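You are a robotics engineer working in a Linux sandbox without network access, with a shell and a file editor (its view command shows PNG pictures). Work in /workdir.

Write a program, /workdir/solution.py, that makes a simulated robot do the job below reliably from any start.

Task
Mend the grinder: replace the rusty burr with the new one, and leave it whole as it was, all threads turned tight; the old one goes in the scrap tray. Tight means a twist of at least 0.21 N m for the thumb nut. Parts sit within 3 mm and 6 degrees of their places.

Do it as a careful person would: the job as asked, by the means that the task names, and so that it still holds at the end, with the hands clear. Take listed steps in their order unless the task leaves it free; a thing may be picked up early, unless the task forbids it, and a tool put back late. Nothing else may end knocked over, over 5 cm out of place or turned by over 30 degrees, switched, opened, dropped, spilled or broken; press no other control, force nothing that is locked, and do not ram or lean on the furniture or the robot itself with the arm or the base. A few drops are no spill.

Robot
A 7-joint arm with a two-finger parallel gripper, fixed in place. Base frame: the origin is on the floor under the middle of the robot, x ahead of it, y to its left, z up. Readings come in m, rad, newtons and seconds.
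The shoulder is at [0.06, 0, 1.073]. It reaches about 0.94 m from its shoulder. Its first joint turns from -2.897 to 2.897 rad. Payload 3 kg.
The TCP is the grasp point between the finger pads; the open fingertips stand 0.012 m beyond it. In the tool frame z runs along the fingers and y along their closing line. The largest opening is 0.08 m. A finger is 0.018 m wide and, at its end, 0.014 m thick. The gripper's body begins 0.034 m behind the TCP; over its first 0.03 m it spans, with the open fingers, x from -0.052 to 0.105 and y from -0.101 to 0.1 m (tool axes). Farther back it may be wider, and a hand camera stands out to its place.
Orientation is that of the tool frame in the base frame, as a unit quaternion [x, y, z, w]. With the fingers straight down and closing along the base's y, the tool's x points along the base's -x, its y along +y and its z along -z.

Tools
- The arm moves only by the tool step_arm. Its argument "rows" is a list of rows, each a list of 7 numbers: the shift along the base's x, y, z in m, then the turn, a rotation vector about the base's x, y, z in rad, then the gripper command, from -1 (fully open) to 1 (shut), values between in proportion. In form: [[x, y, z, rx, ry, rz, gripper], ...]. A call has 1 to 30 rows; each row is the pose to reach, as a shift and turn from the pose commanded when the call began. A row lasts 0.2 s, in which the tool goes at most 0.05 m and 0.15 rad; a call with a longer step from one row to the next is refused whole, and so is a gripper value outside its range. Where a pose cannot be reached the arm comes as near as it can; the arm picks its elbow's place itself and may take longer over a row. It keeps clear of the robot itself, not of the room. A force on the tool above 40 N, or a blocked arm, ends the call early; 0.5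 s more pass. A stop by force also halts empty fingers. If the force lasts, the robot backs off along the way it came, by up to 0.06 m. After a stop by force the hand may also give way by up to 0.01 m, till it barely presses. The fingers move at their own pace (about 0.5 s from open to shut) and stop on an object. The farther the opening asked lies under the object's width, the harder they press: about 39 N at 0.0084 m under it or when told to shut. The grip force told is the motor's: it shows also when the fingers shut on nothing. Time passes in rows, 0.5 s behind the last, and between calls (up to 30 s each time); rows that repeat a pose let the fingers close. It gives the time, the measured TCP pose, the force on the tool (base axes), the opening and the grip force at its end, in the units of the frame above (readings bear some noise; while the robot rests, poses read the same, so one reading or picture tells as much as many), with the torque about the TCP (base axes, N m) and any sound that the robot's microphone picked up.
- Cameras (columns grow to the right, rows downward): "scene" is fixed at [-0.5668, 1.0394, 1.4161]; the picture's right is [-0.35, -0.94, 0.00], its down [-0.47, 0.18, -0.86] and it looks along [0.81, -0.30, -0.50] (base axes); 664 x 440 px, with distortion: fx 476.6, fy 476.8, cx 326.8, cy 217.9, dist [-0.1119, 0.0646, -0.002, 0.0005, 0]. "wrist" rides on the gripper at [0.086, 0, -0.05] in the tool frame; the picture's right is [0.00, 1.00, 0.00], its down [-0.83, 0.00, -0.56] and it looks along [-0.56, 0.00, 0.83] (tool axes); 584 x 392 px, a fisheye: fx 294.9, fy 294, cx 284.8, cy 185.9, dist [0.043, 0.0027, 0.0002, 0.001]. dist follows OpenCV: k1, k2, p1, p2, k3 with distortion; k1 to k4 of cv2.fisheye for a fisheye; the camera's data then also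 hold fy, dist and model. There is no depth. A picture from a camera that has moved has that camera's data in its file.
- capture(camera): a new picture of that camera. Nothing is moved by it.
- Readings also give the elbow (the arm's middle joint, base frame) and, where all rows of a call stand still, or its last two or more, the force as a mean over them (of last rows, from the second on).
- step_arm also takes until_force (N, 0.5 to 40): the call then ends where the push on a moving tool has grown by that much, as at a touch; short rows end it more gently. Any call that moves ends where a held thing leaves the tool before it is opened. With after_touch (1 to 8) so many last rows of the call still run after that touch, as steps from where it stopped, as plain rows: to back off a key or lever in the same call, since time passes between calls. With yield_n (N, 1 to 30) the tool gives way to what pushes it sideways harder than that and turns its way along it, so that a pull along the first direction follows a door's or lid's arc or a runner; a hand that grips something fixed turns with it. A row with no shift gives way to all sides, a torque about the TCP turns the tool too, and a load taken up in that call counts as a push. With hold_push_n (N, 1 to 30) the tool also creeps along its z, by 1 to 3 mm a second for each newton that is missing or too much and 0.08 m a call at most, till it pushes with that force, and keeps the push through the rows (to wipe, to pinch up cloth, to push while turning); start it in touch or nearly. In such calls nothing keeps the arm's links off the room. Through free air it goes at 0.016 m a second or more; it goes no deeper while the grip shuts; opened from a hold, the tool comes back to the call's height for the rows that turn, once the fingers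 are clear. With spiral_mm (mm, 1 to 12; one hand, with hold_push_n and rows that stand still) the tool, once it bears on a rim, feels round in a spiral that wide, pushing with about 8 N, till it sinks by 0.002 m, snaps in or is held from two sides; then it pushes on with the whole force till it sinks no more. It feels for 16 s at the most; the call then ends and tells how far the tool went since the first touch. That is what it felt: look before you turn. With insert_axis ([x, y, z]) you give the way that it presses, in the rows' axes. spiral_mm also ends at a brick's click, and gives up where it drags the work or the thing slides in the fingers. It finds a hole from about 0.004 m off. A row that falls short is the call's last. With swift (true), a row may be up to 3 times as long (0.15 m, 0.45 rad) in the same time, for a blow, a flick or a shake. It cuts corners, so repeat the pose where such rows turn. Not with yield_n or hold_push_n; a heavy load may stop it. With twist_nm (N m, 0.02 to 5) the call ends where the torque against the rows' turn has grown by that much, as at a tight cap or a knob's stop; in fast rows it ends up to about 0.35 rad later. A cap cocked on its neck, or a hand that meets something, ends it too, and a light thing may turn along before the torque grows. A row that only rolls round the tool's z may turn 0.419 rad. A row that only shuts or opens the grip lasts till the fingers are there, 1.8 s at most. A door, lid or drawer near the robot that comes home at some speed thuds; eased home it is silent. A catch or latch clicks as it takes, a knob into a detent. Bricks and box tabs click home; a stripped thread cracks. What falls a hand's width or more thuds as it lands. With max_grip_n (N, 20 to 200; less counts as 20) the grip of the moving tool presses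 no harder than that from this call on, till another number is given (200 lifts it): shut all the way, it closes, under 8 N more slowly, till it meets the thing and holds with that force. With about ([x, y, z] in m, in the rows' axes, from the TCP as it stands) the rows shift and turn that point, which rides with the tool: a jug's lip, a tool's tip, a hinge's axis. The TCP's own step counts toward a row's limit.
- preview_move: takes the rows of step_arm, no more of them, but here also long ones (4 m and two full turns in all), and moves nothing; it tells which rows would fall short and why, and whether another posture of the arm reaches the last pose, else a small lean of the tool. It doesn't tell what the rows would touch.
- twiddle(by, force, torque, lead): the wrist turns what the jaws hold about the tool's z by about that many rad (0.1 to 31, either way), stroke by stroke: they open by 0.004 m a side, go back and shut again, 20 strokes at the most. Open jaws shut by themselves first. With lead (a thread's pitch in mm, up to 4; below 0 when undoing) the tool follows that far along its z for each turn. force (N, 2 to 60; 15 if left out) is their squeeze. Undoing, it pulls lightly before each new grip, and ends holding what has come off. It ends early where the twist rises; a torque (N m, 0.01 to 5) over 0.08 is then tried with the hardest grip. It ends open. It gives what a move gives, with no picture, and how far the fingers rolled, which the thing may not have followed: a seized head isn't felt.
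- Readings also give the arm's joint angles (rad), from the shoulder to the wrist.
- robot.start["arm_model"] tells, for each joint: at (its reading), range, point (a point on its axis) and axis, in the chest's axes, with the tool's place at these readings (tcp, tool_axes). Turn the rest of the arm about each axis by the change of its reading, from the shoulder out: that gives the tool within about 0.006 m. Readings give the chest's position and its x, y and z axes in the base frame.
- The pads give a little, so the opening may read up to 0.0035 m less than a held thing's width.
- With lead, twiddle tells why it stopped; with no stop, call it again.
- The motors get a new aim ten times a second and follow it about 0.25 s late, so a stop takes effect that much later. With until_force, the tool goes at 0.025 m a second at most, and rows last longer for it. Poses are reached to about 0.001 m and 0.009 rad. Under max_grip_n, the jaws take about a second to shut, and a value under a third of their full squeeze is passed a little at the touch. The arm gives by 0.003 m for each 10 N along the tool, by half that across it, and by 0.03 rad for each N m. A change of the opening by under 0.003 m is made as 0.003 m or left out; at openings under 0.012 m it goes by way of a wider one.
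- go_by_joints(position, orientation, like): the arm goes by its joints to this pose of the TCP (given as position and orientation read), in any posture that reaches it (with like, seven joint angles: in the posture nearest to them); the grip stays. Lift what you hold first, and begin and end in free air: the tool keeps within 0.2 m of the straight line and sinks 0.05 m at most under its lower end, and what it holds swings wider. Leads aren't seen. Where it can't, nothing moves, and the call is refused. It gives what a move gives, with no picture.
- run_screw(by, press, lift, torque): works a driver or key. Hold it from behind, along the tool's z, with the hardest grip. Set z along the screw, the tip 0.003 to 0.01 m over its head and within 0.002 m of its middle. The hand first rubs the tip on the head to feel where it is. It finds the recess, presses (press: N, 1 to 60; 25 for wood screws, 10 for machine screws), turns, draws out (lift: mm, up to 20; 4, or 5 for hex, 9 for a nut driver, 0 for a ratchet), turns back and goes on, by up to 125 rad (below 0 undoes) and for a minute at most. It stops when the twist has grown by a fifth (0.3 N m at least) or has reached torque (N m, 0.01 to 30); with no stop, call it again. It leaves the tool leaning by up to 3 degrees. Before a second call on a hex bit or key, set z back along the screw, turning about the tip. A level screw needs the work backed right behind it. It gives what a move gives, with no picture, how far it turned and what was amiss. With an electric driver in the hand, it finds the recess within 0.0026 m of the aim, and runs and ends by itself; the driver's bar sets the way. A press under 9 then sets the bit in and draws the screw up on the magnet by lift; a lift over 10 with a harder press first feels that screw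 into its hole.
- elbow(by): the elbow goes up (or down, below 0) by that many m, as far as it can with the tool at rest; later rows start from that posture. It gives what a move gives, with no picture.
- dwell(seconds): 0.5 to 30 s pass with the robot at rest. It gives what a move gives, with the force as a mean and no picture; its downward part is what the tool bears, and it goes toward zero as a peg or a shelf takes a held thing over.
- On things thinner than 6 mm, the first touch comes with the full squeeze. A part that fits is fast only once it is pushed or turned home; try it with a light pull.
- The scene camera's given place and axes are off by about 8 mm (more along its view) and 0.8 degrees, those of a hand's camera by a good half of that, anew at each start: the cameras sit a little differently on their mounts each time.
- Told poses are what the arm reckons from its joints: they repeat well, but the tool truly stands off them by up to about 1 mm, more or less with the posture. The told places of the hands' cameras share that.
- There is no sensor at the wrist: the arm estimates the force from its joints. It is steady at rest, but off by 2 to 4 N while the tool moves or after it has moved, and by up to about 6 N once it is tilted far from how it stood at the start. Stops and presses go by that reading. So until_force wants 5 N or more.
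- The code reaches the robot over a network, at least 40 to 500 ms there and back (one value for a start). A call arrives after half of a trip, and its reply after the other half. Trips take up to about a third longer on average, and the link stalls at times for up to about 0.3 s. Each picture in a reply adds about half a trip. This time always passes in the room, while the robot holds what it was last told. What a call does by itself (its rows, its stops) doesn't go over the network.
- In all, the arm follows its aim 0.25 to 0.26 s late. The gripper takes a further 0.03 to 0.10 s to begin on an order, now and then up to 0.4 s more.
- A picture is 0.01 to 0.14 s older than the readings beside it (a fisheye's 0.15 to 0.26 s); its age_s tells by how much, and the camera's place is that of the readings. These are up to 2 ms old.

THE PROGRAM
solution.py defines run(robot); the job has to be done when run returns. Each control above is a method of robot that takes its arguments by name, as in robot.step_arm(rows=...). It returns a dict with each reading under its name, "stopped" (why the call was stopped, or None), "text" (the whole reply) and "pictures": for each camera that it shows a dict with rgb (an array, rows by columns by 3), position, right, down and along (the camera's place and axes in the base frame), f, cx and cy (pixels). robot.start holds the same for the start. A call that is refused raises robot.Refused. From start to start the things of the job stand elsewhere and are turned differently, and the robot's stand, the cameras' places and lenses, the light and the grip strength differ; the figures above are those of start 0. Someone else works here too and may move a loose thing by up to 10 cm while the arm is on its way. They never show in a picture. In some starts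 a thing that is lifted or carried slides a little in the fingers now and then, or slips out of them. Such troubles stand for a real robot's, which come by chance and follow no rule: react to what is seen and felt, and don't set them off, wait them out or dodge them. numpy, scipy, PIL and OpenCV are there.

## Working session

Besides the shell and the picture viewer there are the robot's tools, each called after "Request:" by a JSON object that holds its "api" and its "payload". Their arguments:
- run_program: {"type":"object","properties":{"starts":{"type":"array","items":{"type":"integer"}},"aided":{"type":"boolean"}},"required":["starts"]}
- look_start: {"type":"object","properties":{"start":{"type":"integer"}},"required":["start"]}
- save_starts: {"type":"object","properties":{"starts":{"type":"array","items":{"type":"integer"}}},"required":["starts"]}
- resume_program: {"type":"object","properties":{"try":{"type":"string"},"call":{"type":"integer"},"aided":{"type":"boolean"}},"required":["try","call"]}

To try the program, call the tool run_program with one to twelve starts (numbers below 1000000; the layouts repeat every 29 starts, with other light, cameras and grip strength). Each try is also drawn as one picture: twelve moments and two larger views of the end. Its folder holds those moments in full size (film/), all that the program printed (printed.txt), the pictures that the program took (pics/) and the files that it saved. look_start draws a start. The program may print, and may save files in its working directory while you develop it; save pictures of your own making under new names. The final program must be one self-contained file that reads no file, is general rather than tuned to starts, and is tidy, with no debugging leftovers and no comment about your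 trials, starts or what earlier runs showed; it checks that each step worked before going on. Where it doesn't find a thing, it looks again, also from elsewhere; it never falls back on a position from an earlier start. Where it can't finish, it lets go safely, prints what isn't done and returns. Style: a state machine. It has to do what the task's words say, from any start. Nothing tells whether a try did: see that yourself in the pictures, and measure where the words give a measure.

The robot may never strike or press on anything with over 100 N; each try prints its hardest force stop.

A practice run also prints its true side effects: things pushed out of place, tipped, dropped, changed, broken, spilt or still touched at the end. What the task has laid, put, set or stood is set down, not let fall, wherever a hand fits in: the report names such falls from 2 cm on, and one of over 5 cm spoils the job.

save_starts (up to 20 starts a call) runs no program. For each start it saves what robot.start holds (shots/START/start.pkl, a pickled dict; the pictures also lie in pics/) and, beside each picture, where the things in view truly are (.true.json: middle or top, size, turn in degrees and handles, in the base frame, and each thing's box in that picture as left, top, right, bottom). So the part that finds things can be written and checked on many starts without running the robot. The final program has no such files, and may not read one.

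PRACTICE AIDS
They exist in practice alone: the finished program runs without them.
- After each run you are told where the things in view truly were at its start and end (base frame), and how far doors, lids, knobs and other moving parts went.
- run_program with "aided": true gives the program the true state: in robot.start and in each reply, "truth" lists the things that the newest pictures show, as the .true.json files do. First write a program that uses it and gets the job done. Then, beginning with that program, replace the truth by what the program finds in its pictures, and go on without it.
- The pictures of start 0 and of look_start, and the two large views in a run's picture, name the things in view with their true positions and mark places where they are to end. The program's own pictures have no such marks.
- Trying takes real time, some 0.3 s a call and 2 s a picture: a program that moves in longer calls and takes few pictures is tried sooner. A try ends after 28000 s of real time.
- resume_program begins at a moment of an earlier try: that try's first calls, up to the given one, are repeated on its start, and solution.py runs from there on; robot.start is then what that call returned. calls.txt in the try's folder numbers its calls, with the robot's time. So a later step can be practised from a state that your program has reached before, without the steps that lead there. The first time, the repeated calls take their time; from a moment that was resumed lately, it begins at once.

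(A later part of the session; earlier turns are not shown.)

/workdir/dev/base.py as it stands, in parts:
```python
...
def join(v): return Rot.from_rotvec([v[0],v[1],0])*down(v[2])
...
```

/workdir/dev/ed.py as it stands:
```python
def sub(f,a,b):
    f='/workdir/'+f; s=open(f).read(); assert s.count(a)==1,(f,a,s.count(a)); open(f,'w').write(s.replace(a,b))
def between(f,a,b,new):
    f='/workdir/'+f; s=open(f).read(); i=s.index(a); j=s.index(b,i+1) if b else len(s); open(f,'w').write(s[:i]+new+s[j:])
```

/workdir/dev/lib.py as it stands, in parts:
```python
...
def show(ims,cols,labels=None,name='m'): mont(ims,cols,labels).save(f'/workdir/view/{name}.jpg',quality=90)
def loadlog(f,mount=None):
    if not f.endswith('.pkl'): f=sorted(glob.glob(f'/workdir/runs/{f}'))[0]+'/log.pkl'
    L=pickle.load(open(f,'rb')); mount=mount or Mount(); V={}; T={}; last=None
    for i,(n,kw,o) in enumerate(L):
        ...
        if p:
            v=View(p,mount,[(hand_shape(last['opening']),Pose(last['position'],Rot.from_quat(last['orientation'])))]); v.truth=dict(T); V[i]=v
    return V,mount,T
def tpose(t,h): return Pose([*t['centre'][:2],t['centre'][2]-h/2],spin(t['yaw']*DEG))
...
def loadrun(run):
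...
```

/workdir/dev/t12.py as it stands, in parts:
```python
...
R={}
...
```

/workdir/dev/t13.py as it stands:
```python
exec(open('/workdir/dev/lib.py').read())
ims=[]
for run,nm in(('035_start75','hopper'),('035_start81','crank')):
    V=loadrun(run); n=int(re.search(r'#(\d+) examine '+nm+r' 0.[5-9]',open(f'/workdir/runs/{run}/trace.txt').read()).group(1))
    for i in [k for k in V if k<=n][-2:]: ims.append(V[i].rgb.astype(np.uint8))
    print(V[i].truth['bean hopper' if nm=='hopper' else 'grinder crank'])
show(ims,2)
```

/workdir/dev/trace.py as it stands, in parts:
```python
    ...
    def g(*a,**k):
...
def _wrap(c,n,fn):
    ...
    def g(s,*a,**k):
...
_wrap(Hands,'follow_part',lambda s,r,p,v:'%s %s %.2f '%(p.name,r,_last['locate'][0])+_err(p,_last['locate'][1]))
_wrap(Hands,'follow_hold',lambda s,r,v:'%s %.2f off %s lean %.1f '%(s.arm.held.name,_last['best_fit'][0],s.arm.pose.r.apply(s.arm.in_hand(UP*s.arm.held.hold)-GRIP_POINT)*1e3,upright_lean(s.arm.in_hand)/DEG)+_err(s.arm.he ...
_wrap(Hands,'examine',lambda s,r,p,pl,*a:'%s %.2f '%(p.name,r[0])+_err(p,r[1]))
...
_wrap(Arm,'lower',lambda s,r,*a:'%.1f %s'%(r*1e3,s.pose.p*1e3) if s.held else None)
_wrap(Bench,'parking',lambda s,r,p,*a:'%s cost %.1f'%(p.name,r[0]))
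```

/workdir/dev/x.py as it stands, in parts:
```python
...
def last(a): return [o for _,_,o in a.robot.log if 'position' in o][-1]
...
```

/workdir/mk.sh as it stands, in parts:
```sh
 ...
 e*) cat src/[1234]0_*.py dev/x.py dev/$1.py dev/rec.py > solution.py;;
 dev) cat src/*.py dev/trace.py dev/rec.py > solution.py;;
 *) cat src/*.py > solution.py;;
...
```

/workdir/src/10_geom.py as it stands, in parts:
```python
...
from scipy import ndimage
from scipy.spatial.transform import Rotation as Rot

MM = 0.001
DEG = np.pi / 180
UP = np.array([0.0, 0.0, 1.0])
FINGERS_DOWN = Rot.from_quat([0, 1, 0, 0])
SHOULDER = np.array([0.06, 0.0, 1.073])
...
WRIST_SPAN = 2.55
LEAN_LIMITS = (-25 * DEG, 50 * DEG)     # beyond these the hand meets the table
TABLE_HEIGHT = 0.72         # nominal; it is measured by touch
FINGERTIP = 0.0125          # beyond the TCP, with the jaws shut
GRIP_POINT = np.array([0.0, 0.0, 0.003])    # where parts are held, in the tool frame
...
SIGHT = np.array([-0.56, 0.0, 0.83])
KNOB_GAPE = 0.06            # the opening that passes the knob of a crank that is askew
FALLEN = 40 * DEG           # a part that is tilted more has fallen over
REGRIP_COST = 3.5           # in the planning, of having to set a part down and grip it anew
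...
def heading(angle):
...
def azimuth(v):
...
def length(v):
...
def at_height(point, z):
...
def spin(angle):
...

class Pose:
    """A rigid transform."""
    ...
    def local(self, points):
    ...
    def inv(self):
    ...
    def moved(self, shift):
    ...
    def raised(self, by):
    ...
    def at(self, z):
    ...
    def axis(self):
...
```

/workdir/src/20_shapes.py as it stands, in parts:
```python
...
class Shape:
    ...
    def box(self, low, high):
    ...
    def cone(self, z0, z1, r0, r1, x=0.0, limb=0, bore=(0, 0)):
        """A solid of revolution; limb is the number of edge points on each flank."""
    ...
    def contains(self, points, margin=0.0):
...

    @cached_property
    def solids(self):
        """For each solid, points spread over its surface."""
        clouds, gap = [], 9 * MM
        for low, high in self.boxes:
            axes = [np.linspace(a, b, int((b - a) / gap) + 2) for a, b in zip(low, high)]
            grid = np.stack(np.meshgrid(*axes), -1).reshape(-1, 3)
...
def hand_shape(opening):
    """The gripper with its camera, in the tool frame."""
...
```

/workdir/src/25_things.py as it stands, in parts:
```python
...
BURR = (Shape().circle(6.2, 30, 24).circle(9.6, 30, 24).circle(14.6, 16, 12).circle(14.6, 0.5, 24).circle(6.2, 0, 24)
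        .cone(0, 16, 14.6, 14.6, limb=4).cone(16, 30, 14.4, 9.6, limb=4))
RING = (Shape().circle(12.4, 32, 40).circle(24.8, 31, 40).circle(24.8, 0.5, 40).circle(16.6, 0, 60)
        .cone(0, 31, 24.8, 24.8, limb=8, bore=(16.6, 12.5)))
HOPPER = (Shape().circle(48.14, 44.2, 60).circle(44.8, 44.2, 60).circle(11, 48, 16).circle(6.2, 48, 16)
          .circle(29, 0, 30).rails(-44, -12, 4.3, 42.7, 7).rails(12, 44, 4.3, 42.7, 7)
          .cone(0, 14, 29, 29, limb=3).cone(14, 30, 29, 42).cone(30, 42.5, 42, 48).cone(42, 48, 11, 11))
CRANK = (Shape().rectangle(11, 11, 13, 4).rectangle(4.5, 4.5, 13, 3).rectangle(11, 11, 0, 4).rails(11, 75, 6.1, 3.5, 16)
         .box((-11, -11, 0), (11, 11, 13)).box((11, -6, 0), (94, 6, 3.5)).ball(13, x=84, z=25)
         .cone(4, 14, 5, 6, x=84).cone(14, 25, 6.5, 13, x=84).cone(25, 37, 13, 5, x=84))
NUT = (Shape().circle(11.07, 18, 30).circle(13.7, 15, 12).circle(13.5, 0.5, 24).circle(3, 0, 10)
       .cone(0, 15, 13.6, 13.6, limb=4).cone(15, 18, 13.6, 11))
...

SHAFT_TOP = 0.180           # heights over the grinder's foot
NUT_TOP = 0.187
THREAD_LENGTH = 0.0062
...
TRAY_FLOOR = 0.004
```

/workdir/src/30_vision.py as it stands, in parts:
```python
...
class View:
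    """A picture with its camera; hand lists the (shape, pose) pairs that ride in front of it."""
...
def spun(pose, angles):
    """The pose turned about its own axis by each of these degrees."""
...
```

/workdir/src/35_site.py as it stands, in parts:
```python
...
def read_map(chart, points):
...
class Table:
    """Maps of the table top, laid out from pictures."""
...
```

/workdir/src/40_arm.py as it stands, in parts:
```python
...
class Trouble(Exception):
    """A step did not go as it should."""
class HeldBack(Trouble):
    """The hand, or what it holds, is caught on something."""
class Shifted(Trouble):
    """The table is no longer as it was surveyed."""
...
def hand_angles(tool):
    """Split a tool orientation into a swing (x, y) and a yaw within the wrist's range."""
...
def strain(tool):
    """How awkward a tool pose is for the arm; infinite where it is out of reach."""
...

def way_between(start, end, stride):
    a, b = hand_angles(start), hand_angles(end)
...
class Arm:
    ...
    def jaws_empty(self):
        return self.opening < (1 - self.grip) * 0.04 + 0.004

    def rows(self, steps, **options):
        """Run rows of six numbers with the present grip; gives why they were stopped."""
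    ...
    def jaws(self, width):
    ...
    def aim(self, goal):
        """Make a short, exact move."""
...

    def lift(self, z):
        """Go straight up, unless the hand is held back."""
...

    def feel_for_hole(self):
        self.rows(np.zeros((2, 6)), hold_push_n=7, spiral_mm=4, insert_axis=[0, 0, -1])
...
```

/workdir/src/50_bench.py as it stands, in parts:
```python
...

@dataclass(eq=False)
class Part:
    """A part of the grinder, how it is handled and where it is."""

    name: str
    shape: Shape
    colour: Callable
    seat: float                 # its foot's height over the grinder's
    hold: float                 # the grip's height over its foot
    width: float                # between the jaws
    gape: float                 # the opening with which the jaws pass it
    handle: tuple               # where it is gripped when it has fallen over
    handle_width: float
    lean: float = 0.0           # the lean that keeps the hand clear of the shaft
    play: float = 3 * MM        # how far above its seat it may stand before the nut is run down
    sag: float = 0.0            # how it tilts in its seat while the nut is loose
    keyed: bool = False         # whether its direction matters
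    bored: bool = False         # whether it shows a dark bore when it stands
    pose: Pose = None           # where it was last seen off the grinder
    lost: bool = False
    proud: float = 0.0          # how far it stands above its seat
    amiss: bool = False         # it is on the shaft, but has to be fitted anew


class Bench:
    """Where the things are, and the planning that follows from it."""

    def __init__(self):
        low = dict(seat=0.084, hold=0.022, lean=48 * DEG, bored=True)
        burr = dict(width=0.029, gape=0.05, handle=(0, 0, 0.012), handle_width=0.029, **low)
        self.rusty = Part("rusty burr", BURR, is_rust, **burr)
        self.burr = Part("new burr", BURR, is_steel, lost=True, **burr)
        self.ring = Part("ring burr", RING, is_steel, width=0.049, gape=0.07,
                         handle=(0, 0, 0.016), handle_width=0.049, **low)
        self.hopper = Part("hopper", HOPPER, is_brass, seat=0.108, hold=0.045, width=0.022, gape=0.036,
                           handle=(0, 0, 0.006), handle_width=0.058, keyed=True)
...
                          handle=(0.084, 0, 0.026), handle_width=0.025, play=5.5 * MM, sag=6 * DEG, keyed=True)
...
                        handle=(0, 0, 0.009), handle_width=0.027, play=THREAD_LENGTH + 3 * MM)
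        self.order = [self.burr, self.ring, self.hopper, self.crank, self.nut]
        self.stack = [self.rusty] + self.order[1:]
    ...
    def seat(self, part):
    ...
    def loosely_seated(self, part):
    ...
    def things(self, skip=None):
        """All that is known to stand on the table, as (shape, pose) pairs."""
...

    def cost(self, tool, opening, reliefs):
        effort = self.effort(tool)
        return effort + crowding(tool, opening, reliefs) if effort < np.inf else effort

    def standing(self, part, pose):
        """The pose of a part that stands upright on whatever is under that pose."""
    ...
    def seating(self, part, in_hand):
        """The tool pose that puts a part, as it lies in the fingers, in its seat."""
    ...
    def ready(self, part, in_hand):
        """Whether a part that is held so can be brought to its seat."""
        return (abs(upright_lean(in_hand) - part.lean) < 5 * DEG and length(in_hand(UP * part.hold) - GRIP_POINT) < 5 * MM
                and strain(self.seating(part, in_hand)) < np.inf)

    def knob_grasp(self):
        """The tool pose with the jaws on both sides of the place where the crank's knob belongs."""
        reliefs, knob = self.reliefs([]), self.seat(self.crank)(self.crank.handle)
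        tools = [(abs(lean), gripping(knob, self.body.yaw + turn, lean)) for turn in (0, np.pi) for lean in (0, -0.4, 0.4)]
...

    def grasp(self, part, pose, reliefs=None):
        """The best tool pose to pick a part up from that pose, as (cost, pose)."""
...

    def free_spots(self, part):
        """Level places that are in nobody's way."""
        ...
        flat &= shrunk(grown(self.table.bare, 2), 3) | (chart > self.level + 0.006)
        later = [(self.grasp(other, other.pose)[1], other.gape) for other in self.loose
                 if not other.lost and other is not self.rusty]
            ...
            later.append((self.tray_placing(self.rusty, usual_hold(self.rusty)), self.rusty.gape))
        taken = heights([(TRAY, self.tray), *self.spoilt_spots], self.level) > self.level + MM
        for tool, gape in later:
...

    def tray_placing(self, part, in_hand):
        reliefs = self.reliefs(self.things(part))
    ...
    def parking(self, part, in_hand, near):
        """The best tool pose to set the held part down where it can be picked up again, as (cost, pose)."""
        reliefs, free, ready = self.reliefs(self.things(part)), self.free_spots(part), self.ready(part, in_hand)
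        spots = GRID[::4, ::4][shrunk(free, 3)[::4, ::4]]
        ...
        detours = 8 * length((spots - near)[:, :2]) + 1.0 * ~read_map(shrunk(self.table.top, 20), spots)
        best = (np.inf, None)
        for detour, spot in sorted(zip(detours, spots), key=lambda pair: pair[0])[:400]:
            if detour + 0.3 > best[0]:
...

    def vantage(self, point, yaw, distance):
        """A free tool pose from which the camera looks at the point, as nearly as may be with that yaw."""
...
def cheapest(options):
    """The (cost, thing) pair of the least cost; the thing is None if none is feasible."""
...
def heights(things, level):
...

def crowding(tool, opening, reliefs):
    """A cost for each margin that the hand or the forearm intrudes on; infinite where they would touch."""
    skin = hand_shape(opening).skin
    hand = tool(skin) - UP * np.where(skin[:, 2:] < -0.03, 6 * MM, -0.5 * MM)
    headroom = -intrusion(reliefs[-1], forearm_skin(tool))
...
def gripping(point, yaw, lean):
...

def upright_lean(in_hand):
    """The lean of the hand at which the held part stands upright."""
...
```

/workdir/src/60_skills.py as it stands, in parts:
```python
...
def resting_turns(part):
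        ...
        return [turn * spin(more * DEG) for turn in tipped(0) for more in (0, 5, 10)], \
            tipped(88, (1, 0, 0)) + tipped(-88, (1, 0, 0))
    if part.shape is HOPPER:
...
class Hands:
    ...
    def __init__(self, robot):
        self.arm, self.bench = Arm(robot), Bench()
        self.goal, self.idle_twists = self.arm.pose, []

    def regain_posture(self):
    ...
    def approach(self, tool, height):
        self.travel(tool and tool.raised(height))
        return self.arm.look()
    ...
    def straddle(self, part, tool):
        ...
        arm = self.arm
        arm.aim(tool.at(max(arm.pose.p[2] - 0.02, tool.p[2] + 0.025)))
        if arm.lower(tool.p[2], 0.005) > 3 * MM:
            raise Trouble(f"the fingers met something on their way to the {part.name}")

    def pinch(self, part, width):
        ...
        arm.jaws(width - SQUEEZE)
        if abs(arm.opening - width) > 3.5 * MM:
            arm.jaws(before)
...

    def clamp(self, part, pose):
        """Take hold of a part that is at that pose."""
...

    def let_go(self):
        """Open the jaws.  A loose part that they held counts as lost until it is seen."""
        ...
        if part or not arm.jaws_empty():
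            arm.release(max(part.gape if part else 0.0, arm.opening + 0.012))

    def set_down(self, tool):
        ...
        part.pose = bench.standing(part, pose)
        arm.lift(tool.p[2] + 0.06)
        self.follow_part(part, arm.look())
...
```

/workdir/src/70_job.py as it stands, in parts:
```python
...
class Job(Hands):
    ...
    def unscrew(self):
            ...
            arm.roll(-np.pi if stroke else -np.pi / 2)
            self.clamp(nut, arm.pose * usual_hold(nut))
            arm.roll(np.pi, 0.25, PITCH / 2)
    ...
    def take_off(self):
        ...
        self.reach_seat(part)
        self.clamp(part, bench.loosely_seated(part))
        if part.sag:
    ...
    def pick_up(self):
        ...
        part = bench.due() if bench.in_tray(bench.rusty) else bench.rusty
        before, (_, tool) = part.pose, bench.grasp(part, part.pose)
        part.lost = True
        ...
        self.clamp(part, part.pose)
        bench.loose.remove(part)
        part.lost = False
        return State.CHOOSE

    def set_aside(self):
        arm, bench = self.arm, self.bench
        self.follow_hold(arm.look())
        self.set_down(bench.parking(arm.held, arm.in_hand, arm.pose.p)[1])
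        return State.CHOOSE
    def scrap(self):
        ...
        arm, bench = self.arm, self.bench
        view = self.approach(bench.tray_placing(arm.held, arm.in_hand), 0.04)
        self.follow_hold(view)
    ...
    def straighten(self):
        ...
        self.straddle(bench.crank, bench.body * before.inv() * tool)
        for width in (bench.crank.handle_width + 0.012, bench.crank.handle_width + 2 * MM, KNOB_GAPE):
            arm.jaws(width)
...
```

View /workdir/view/m.jpg

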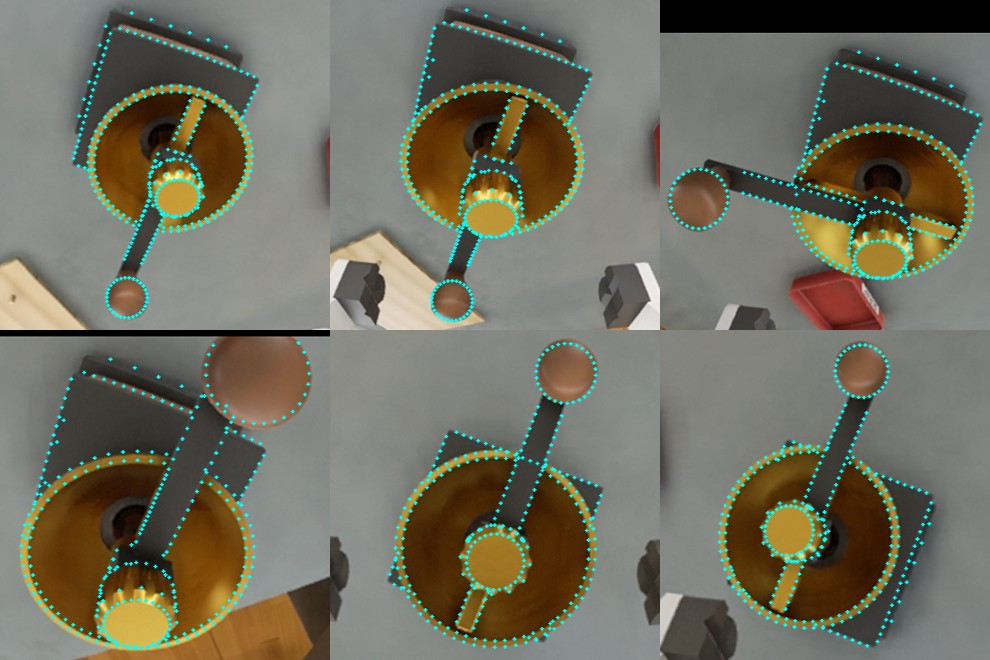

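```bash
cd /workdir && free -m | head -2; df -h . | tail -1; python3 - <<'E'
import sys; sys.path.insert(0,'dev')
from ed import *
f='dev/lib.py'
sub(f,"def loadlog(","""class Lazy(dict):
    def __getitem__(s,i):
        x=dict.__getitem__(s,i)
        if isinstance(x,tuple): v=View(*x[:3]); v.truth=x[3]; s[i]=x=v
        return x
def loadlog(""")
sub(f,"V={}; T={}","V=Lazy(); T={}")
between(f,"            v=View(p,mount,[(hand","    return V,mount,T","            V[i]=(p,mount,[(hand_shape(last['opening']),Pose(last['position'],Rot.from_quat(last['orientation'])))],dict(T))\n")
E
python3 dev/t13.py
```

```text
               total        used        free      shared  buff/cache   available
Mem:            3984         267        3801          13          79        3717
/dev/vda        252G  6.0G   76G   8% /
{'name': 'bean hopper', 'centre': [0.201, 0.621, 0.756], 'size': [0.096, 0.096, 0.048], 'yaw': -52.0, 'tilt': 67, 'foot_top_z': [0.701, 0.811]}
{'name': 'grinder crank', 'centre': [0.316, 0.446, 0.739], 'size': [0.108, 0.026, 0.038], 'yaw': -91.0, 'tilt': 0, 'foot_top_z': [0.72, 0.758]}
```

View /workdir/view/m.jpg

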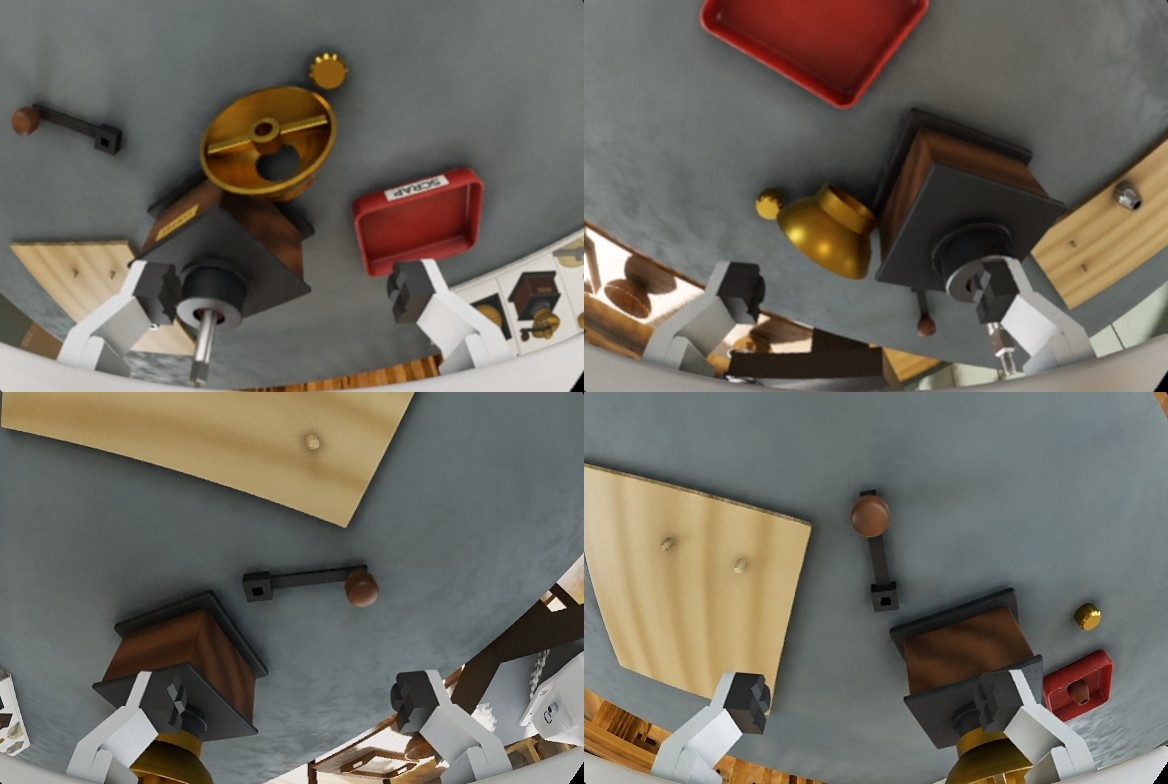

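```bash
cd /workdir && cp -r src data/src_035 && python3 - <<'E'
import sys; sys.path.insert(0,'dev')
from ed import *
G='src/10_geom.py'; H='src/20_shapes.py'; T='src/25_things.py'; A='src/40_arm.py'; B='src/50_bench.py'; S='src/60_skills.py'; J='src/70_job.py'
sub(G,"LEAN_LIMITS = (-25 * DEG, 50 * DEG)     # beyond these the hand meets the table\n","FLATTEST = np.cos(58 * DEG)     # the fingers point down by at least this much\n")
sub(G,"KNOB_GAPE = 0.06            # the opening that passes the knob of a crank that is askew\n","")
sub(G,"from scipy.spatial.transform","from scipy.spatial import ConvexHull\nfrom scipy.spatial.transform")
sub(G,"class Pose:",'''def bend_to(start, end):
    """The least rotation that takes one direction to another."""
    normal = np.cross(start, end)
    return Rot.from_rotvec(normal / max(length(normal), 1e-12) * np.arctan2(length(normal), start @ end))


class Pose:''')
sub(H,"    @cached_property\n    def middle",'''    @cached_property
    def corners(self):
        return self.skin[ConvexHull(self.skin).vertices]

    @cached_property
    def middle''')
sub(T,".cone(30, 42.5, 42, 48).cone(42, 48, 11, 11))",".cone(30, 42.5, 42, 48).cone(36, 48, 11, 11)\n          .box((-44, -4.3, 38), (44, 4.3, 42)))")
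sub(T,"SHAFT_TOP = 0.180",'''KNOB = np.array([0.084, 0.0, 0.026])    # on the crank
KNOB_WIDTH = 0.025
KNOB_GAPE = 0.06            # the opening that passes the knob of a crank that is askew
SHAFT_TOP = 0.180''')

sub(A,"        return self.opening < (1 - self.grip) * 0.04 + 0.004","        return self.opening < (1 - self.grip) * 0.04 + (4 * MM if self.grip < 1 else 1.2 * MM)")
between(A,"    def lift(self","    def feel_for_hole",'''    def lift(self, z, way=UP):
        """Go straight up, unless the hand is held back."""
        rise = z - self.pose.p[2]
        count = min(int(rise / 0.014) + 1, 28)
        if rise > MM and self.rows([[*way * rise * min(k / count, 1), 0, 0, 0] for k in range(1, count + 2)], until_force=11):
            raise HeldBack("the hand was held back on its way up")

    def lower(self, z, stride=0.004, way=UP):
        """Go straight down until z or until the hand bears on something; gives how far it is from z."""
        while True:
            before = self.pose.p[2]
            count = min(int(abs(before - z) / stride) + 6, 30)
            shares = np.sin(np.arange(1, count + 1) / count * np.pi / 2) ** 2
            stopped = self.rows([[*way * (z - before) * share, 0, 0, 0] for share in shares], until_force=7)
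            if not stopped or before - self.pose.p[2] < 1.5 * MM or self.pose.p[2] < z + MM:
                return self.pose.p[2] - z

''')
sub(A,"def way_between",'''def way_out(tool):
    """The steepest way up that runs between the jaws, for each metre of height."""
    across = tool.m[:, 1]
    return (UP - across[2] * across) / (1 - across[2] ** 2)


def backed_off(tool, height):
    return tool.moved(way_out(tool) * height)


def way_between''')

between(B,"@dataclass(eq=False)","    name: str",'''@dataclass
class Handle:
    """Where the jaws can take a part, in its own frame."""

    point: np.ndarray
    across: np.ndarray
    width: float


@dataclass
class Grip:
    """A tool pose at a part, the part's width between the jaws and the opening with which they pass it."""

    tool: Pose
    width: float
    gape: float


def round_handles(width, heights, x=0):
    """All round an upright cylinder; sizes in mm."""
    return [Handle(np.array([x, 0, z]) * MM, heading(turn * DEG), width * MM) for z in heights for turn in range(0, 180, 15)]


def end_handles(height):
    return [Handle(UP * height / 2 * MM, UP, height * MM)]


def wall_handles(radius, z, flare):
    """All along a thin, round wall that flares out by an angle."""
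    return [Handle((radius * out + z * UP) * MM, np.cos(flare) * out - np.sin(flare) * UP, 4 * MM)
            for out in map(heading, np.arange(24) * 15 * DEG)]


@dataclass(eq=False)
class Part:
    """A part of the grinder, how it is handled and where it is."""

''')
between(B,"    handle: tuple ","    lean: float","    handles: list               # where else it can be gripped\n")
between(B,"        burr = dict(width=0.029","        self.order =",'''        burr = dict(width=0.029, gape=0.05, handles=round_handles(29, (10, 17)) + end_handles(30), **low)
        self.rusty = Part("rusty burr", BURR, is_rust, **burr)
        self.burr = Part("new burr", BURR, is_steel, lost=True, **burr)
        self.ring = Part("ring burr", RING, is_steel, width=0.049, gape=0.07,
                         handles=round_handles(49, (12, 20)) + end_handles(32), **low)
        self.hopper = Part("hopper", HOPPER, is_brass, seat=0.108, hold=0.045, width=0.022, gape=0.036, keyed=True,
                           handles=wall_handles(44, 39, 30 * DEG) + wall_handles(27.5, 3, 0) + round_handles(58, (4,)))
        self.crank = Part("crank", CRANK, is_dark, seat=0.156, hold=0.012, width=0.022, gape=0.044, keyed=True,
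                          handles=round_handles(25, (25,), x=84), play=5.5 * MM, sag=6 * DEG)
        self.nut = Part("thumb nut", NUT, is_brass, seat=0.169, hold=0.012, width=0.027, gape=0.046,
                        handles=round_handles(27, (5, 10, 15)) + end_handles(18), play=THREAD_LENGTH + 3 * MM)
''')
between(B,"    def cost(self","    def standing",'''    def cost(self, tool, opening, reliefs):
        effort, poses = self.effort(tool), [tool, backed_off(tool, 0.05)] if abs(tool.m[2, 1]) > 0.1 else [tool]
        return effort + max(crowding(pose, opening, reliefs) for pose in poses) if effort < np.inf else effort

''')
between(B,"        return (abs(upright_lean","    def knob_grasp",'''        return (in_hand.axis @ usual_hold(part).axis > np.cos(5 * DEG) and length(in_hand(UP * part.hold) - GRIP_POINT) < 5 * MM
                and strain(self.seating(part, in_hand)) < np.inf)

''')
sub(B,"self.seat(self.crank)(self.crank.handle)","self.seat(self.crank)(KNOB)")
between(B,"    def grasp(self","    def free_spots",'''    def usual_grip(self, part, pose, reliefs):
        """The best grip that takes a part from that pose ready for its seat, as (cost, grip)."""
        tools = [way * usual_hold(part).inv() for way in spun(pose, (0, 180) if part.keyed else range(0, 360, 15))]
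        return cheapest((self.cost(tool, part.gape, reliefs) + 3 * abs(tool.m[2, 1]), Grip(tool, part.width, part.gape))
                        for tool in tools
                        if -tool.axis[2] > FLATTEST and (not part.keyed or self.ready(part, tool.inv() * pose)))

    def best_grip(self, part):
        """The best grip for a loose part: ready for its seat, or else good for standing it up in the open."""
        reliefs = self.reliefs(self.things(part))
        best = self.usual_grip(part, part.pose, reliefs)
        for grip in other_grips(part) if best[0] > REGRIP_COST else ():
            cost = REGRIP_COST + 1 + grip.tool.axis[2] + self.cost(grip.tool, grip.gape, reliefs)
            if cost < best[0] and passes(grip, part):
                in_hand = grip.tool.inv() * part.pose
                tilt = (Pose(r=resting_turn(part, in_hand, grip.gape)) * in_hand).tilt
                best = cheapest([best, (cost + 6 * tilt, grip)])
        return best[1]

''')
between(B,"        later = [(self.grasp(other","        taken = heights",'''        grips = [self.usual_grip(other, other.pose, self.reliefs(self.things(other)))[1]
                 for other in self.loose if not other.lost and other is not self.rusty]
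        later = [(grip.tool, grip.gape) for grip in grips if grip]
        if self.rusty in self.stack:
            later.append((self.tray_placing(self.rusty, usual_hold(self.rusty), self.rusty.gape), self.rusty.gape))
''')
between(B,"    def tray_placing","        reliefs, free, ready",'''    def tray_placing(self, part, in_hand, gape):
        reliefs, ways = self.reliefs(self.things(part)), placings(part, in_hand, gape)
        spots = [self.tray([x, y, TRAY_FLOOR]) for x in (0, -0.015, 0.015) for y in (0, -0.008, 0.008)]
        tools = [(extra + 20 * length(spot - spots[0]), way.moved(spot)) for spot in spots for extra, way in ways]
        return cheapest((extra + self.cost(tool, gape, reliefs), tool) for extra, tool in tools)[1]

    def parking(self, part, in_hand, gape, near):
        """The best tool pose to set the held part down where it can be picked up again, as (cost, pose)."""
''')
between(B,"        best = (np.inf, None)\n        for detour","    def vantage",'''        best, ways = (np.inf, None), placings(part, in_hand, gape)
        for detour, spot in sorted(zip(detours, spots), key=lambda pair: pair[0])[:400]:
            if detour + 0.3 > best[0]:
                break
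            tools = [(detour + extra, way.moved(spot)) for extra, way in ways]
            cost, tool = cheapest((extra + self.cost(tool, gape, reliefs), tool) for extra, tool in tools
                                  if read_map(free, (tool * in_hand)(part.shape.corners)).all()
                                  and extra + strain(tool) < best[0])
            if cost < best[0] and not ready:
                cost += self.usual_grip(part, Pose(spot, spin((tool * in_hand).yaw)), reliefs)[0]
            best = cheapest([best, (cost, tool)])
        return best

''')
sub(B,"hand = tool(skin) - UP * np.where(skin[:, 2:] < -0.03, 6 * MM, -0.5 * MM)","hand = tool(skin) - UP * hand_margins(skin)")
sub(B,"def crowding(",'''def hand_margins(points):
    """The room that these points of the hand need under them, as a column."""
    return np.where(points[:, 2:] < -0.03, 6 * MM, 0.0)


def crowding(''')
between(B,"def upright_lean",None,'''def other_grips(part):
    """Grips at the handles of a loose part, with the fingertips clear of what it lies on."""
    floor = part.pose(part.shape.corners)[:, 2].min()
    for handle in part.handles:
        line, gape = part.pose.r.apply(handle.across), handle.width + 0.018
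        tips = hand_shape(gape).corners[hand_shape(gape).corners[:, 2] > 0]
        for across in (line, -line):
            frame = Rot.from_euler("ZX", [azimuth(across) - np.pi / 2, np.arctan2(across[2], length(across[:2]))])
            for lean in np.array([-26, -14, 0, 20, 38, 52]) * DEG:
                tool = Pose(part.pose(handle.point), frame) * gripping(0 * UP, 0.0, lean)
                rise = floor + 3 * MM - tool(tips)[:, 2].min()
                if -tool.axis[2] > FLATTEST and rise < 5 * MM:
                    yield Grip(backed_off(tool, max(rise, 0.0)), handle.width, gape)


def passes(grip, part):
    """Whether the open jaws come to that grip without touching the part."""
    skin, hand = part.pose(part.shape.skin), hand_shape(grip.gape)
    return not any(hand.contains(backed_off(grip.tool, height).local(skin), 2 * MM).any() for height in np.arange(0, 0.05, 0.012))


def resting_turn(part, in_hand, gape):
    """The tool's orientation, but for its yaw, that sets a held part down as upright as the hand allows."""
    slopes = np.tan(np.arange(-56, 57, 4) * DEG)
    ups = np.vstack([in_hand.axis, np.stack(np.meshgrid(slopes, slopes, -1.0), -1).reshape(-1, 3)])
    ups /= length(ups)[:, None]
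    hand = hand_shape(gape).corners
    room = (hand @ ups.T - hand_margins(hand)).min(0) - (in_hand(part.shape.corners) @ ups.T).min(0)
    up = ups[np.argmax(ups @ in_hand.axis + np.minimum(room / MM - 1, 0) - 9 * (-ups[:, 2] < FLATTEST))]
    return FINGERS_DOWN * bend_to(up, -UP)


def placings(part, in_hand, gape):
    """(cost, tool pose) pairs that rest the held part on the origin; at a cost, the hand stays steeper."""
    swing, ways = (FINGERS_DOWN.inv() * resting_turn(part, in_hand, gape)).as_rotvec(), []
    for cost, share in [(0.0, 1.0), (1.0, 0.7)] if length(swing) > 35 * DEG else [(0.0, 1.0)]:
        turn = FINGERS_DOWN * Rot.from_rotvec(share * swing)
        held = Pose(r=turn) * in_hand
        foot = at_height(held(UP * part.hold), held(part.shape.corners)[:, 2].min())
        ways += [(cost, Pose(r=spin(yaw)) * Pose(-foot, turn)) for yaw in np.arange(16) * np.pi / 8]
    return ways
''')

sub(S,"        self.goal, self.idle_twists = self.arm.pose, []\n","        self.goal, self.gape, self.idle_twists = self.arm.pose, 0.0, []\n")
sub(S,"self.travel(tool and tool.raised(height))","self.travel(tool and backed_off(tool, height))")
between(S,"        arm.aim(tool.at(max(arm.pose.p[2] - 0.02","            raise Trouble(f\"the fingers met",'''        arm.aim(backed_off(tool, max(arm.pose.p[2] - tool.p[2] - 0.02, 0.025)))
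        if arm.lower(tool.p[2], 0.005, way_out(tool)) > 3 * MM:
''')
sub(S,"if abs(arm.opening - width) > 3.5 * MM:","if arm.jaws_empty() or abs(arm.opening - width) > 3.5 * MM:")
between(S,"    def clamp(self","    def let_go",'''    def clamp(self, part, pose, width):
        """Take hold of a part that is at that pose."""
        arm, self.gape = self.arm, round(self.arm.opening, 3)
        self.pinch(part, width)
        held = arm.pose.inv() * pose
        if not part.keyed and abs(held.axis[1]) < 0.5:
            held = held * Pose(r=spin(azimuth(held.m[1]) - np.pi / 2))
            held.p[1] = 0.0
        arm.held, arm.in_hand = part, held

''')
sub(S,"max(part.gape if part else 0.0, arm.opening + 0.012)","self.gape if part else arm.opening + 0.012")
sub(S,"arm.lift(tool.p[2] + 0.06)","arm.lift(tool.p[2] + 0.055, way_out(tool))")
sub(S,"""tipped(88, (1, 0, 0)) + tipped(-88, (1, 0, 0))""","""tipped(88, (1, 0, 0)) + tipped(-88, (1, 0, 0)) + tipped(165)""")
sub(J,"self.clamp(nut, arm.pose * usual_hold(nut))","self.clamp(nut, arm.pose * usual_hold(nut), nut.width)")
sub(J,"self.clamp(part, bench.loosely_seated(part))","self.clamp(part, bench.loosely_seated(part), part.width)")
between(J,"        before, (_, tool) = part.pose","        bench.loose.remove(part)\n        part.lost = False\n        return State.CHOOSE\n\n    def set_aside",'''        before, grip = part.pose, bench.best_grip(part)
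        if grip is None:
            part.lost = True
            raise Shifted(f"there is no room to grip the {part.name}")
        arm.jaws(grip.gape)
        if not self.follow_part(part, self.approach(grip.tool, 0.055)):
            raise Trouble(f"the {part.name} is not where it was")
        part.lost = True
        self.straddle(part, part.pose * before.inv() * grip.tool)
        self.clamp(part, part.pose, grip.width)
''')
s=open(J).read().replace("bench.tray_placing(arm.held, arm.in_hand)","bench.tray_placing(arm.held, arm.in_hand, self.gape)").replace("bench.parking(arm.held, arm.in_hand, arm.pose.p)","bench.parking(arm.held, arm.in_hand, self.gape, arm.pose.p)").replace("bench.crank.handle_width","KNOB_WIDTH"); open(J,'w').write(s)
sub('dev/trace.py',"upright_lean(s.arm.in_hand)/DEG","np.arctan2(s.arm.in_hand.axis[0],-s.arm.in_hand.axis[2])/DEG")
sub('dev/trace.py',"_wrap(Bench,'parking'","_wrap(Bench,'best_grip',lambda s,r,p:r and '%s w %.0f angles %s'%(p.name,r.width*1e3,hand_angles(r.tool)/DEG))\n_wrap(Bench,'parking'")
E
cat > dev/mc.py <<'E'
exec(open('/workdir/dev/lib.py').read())
def bench_of(run):
    V=loadrun(run); T=open(f'/workdir/runs/{run}/trace.txt').read(); n=int(re.search(r'#(\d+) survey',T).group(1)); vs=[V[k] for k in V if 0<k<=n]
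    b=Bench(); b.table=Table(vs,.72); t=vs[-1].truth; b.body=tpose(t['hand grinder body'],.18); b.tray=tpose(t['scrap tray'],.028); b.board=tpose(t['grinder parts board'],.02); return b
if __name__=='__main__':
  rng=np.random.default_rng(1); R={}
  for run in sys.argv[1:]:
    b=bench_of(run)
    for k,part in enumerate(b.order):
        b.stack=b.order[:k]; b.loose=[part]; part.lost=False; up,fall=resting_turns(part)
        for kind,turns in(('up',[t for t in up if Pose(r=t).tilt<.01]),('side',[t for t in fall if Pose(r=t).tilt<2]),('inv',[t for t in fall if Pose(r=t).tilt>2])):
            n=0
            while n<4:
                turn=turns[rng.integers(len(turns))]*spin(rng.uniform(0,6.3)*(part is not b.crank)); c=b.body.p+heading(rng.uniform(0,6.3))*rng.uniform(.07,.17)
                ch=heights(b.things(part),.72); p=Pose(at_height(c-turn.apply(part.shape.middle),.72-turn.apply(part.shape.skin)[:,2].min()),turn); h=read_map(ch,p(part.shape.skin))
                if np.ptp(h)>1e-4 or h.max()>.73: continue
                n+=1; part.pose=p.raised(h.max()-.72); t0=time.time(); g=b.best_grip(part); t1=time.time()
                if g is None: out='NONE(r%.0f,d%.0f)'%(length((c-SHOULDER)[:2])*100,length(c-b.body.p)*100)
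                else:
                    ih=g.tool.inv()*part.pose
                    if b.ready(part,ih): out='ok'
                    else:
                        b.loose=[]; cost,tool=b.parking(part,ih,g.gape,g.tool.p); b.loose=[part]; out='NOPARK' if tool is None else 'w%.0f>%.0f'%(g.width*1e3,(tool*ih).tilt/DEG)
                R.setdefault((part.name,kind),[]).append((out,t1-t0,time.time()-t1))
  for k,v in R.items(): print(*k,' '.join(x[0] for x in v),'t %.1f %.1f'%(max(x[1] for x in v),max(x[2] for x in v)))
E
./mk.sh dev; time python3 dev/mc.py 035_start75 034_start66 035_start85
```

```text
1892 solution.py
new burr up ok ok NONE(r77,d11) ok NONE(r83,d11) ok NONE(r85,d10) NONE(r89,d15) ok ok ok ok t 0.2 0.0
new burr side NONE(r70,d12) w29>76 w29>20 w29>20 w30>78 w29>38 NONE(r82,d11) NONE(r88,d10) w29>54 w29>72 w30>78 w29>54 t 0.1 1.8
new burr inv w29>100 w29>102 NONE(r81,d15) w29>100 NONE(r87,d9) w29>114 NONE(r90,d13) NONE(r87,d16) w29>100 w29>100 w29>114 w29>102 t 0.3 2.2
ring burr up ok ok NONE(r78,d12) ok ok NONE(r89,d10) ok NONE(r84,d14) ok w49>0 ok ok t 0.2 1.3
ring burr side w49>6 w32>62 NONE(r81,d15) NONE(r77,d11) w49>72 w49>8 w32>62 w49>72 w49>20 w49>54 w49>54 w49>34 t 0.1 3.6
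ring burr inv NONE(r78,d13) w49>96 w49>96 w49>96 NONE(r83,d13) NONE(r90,d17) w49>98 w49>98 w49>124 w49>98 w49>98 w49>98 t 0.2 2.4
hopper up ok ok w4>0 w4>0 w4>0 NONE(r95,d16) w4>0 ok ok ok ok w4>0 t 0.3 1.3
hopper side w4>7 w4>0 w4>6 w4>0 w4>2 NONE(r83,d14) w4>3 w4>21 w4>6 w4>0 w4>0 w4>0 t 0.4 1.6
hopper inv w4>82 w4>82 w4>98 w4>82 w4>98 w4>98 NONE(r90,d13) w4>82 w4>82 w4>82 w4>82 w4>82 t 0.5 2.2
crank up ok w25>0 w25>0 NONE(r74,d10) NONE(r89,d12) ok NONE(r85,d13) NONE(r87,d11) w25>0 w25>0 NONE(r49,d10) w25>0 t 0.1 1.0
crank side NONE(r79,d13) NONE(r78,d12) NONE(r55,d12) NONE(r77,d15) w25>44 w25>55 w25>55 NONE(r77,d15) w25>4 w25>6 w25>6 w25>6 t 0.0 2.5
crank inv NONE(r67,d13) w25>112 w25>135 NONE(r76,d12) NONE(r68,d13) NONE(r74,d16) w25>141 NONE(r87,d14) NONE(r68,d15) NONE(r60,d10) w25>112 w25>117 t 0.0 1.8
thumb nut up ok NONE(r78,d15) w27>0 w27>0 NONE(r76,d10) w27>0 NONE(r95,d16) NONE(r85,d10) w27>0 ok ok w27>0 t 0.2 2.0
thumb nut side NONE(r69,d9) NONE(r74,d9) w27>10 NONE(r67,d11) NONE(r89,d10) NONE(r82,d10) NONE(r85,d14) NONE(r81,d16) NONE(r54,d9) NONE(r52,d12) w18>78 w18>78 t 0.1 3.0
thumb nut inv NONE(r76,d11) w27>100 NONE(r69,d8) w27>100 w27>102 w27>102 NONE(r94,d15) NONE(r93,d15) w27>102 w27>100 w27>114 w27>100 t 0.2 4.5
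real	2m8.983s
user	2m8.474s
sys	0m0.343s
```

```bash
cd /workdir && ls && wc -l src/* && cat mk.sh && ls runs | tail -15
```

```text
data
dev
mk.sh
pics
runs
shots
solution.py
src
start0
view
  124 src/10_geom.py
  134 src/20_shapes.py
   34 src/25_things.py
  252 src/30_vision.py
  114 src/35_site.py
  202 src/40_arm.py
  340 src/50_bench.py
  239 src/60_skills.py
  376 src/70_job.py
 1815 total
#!/bin/sh
# mk.sh eN : experiment ; mk.sh dev : program + recorder ; mk.sh : final
cd /workdir
case "$1" in
 e*) cat src/[1234]0_*.py dev/x.py dev/$1.py dev/rec.py > solution.py;;
 dev) cat src/*.py dev/trace.py dev/rec.py > solution.py;;
 *) cat src/*.py > solution.py;;
esac
python3 -m py_compile solution.py && rm -rf __pycache__ && wc -l solution.py
034_start71
034_start72
034_start73
034_start74
034_start86
035_start75
035_start76
035_start77
035_start78
035_start79
035_start80
035_start81
035_start82
035_start85
035_start86
```

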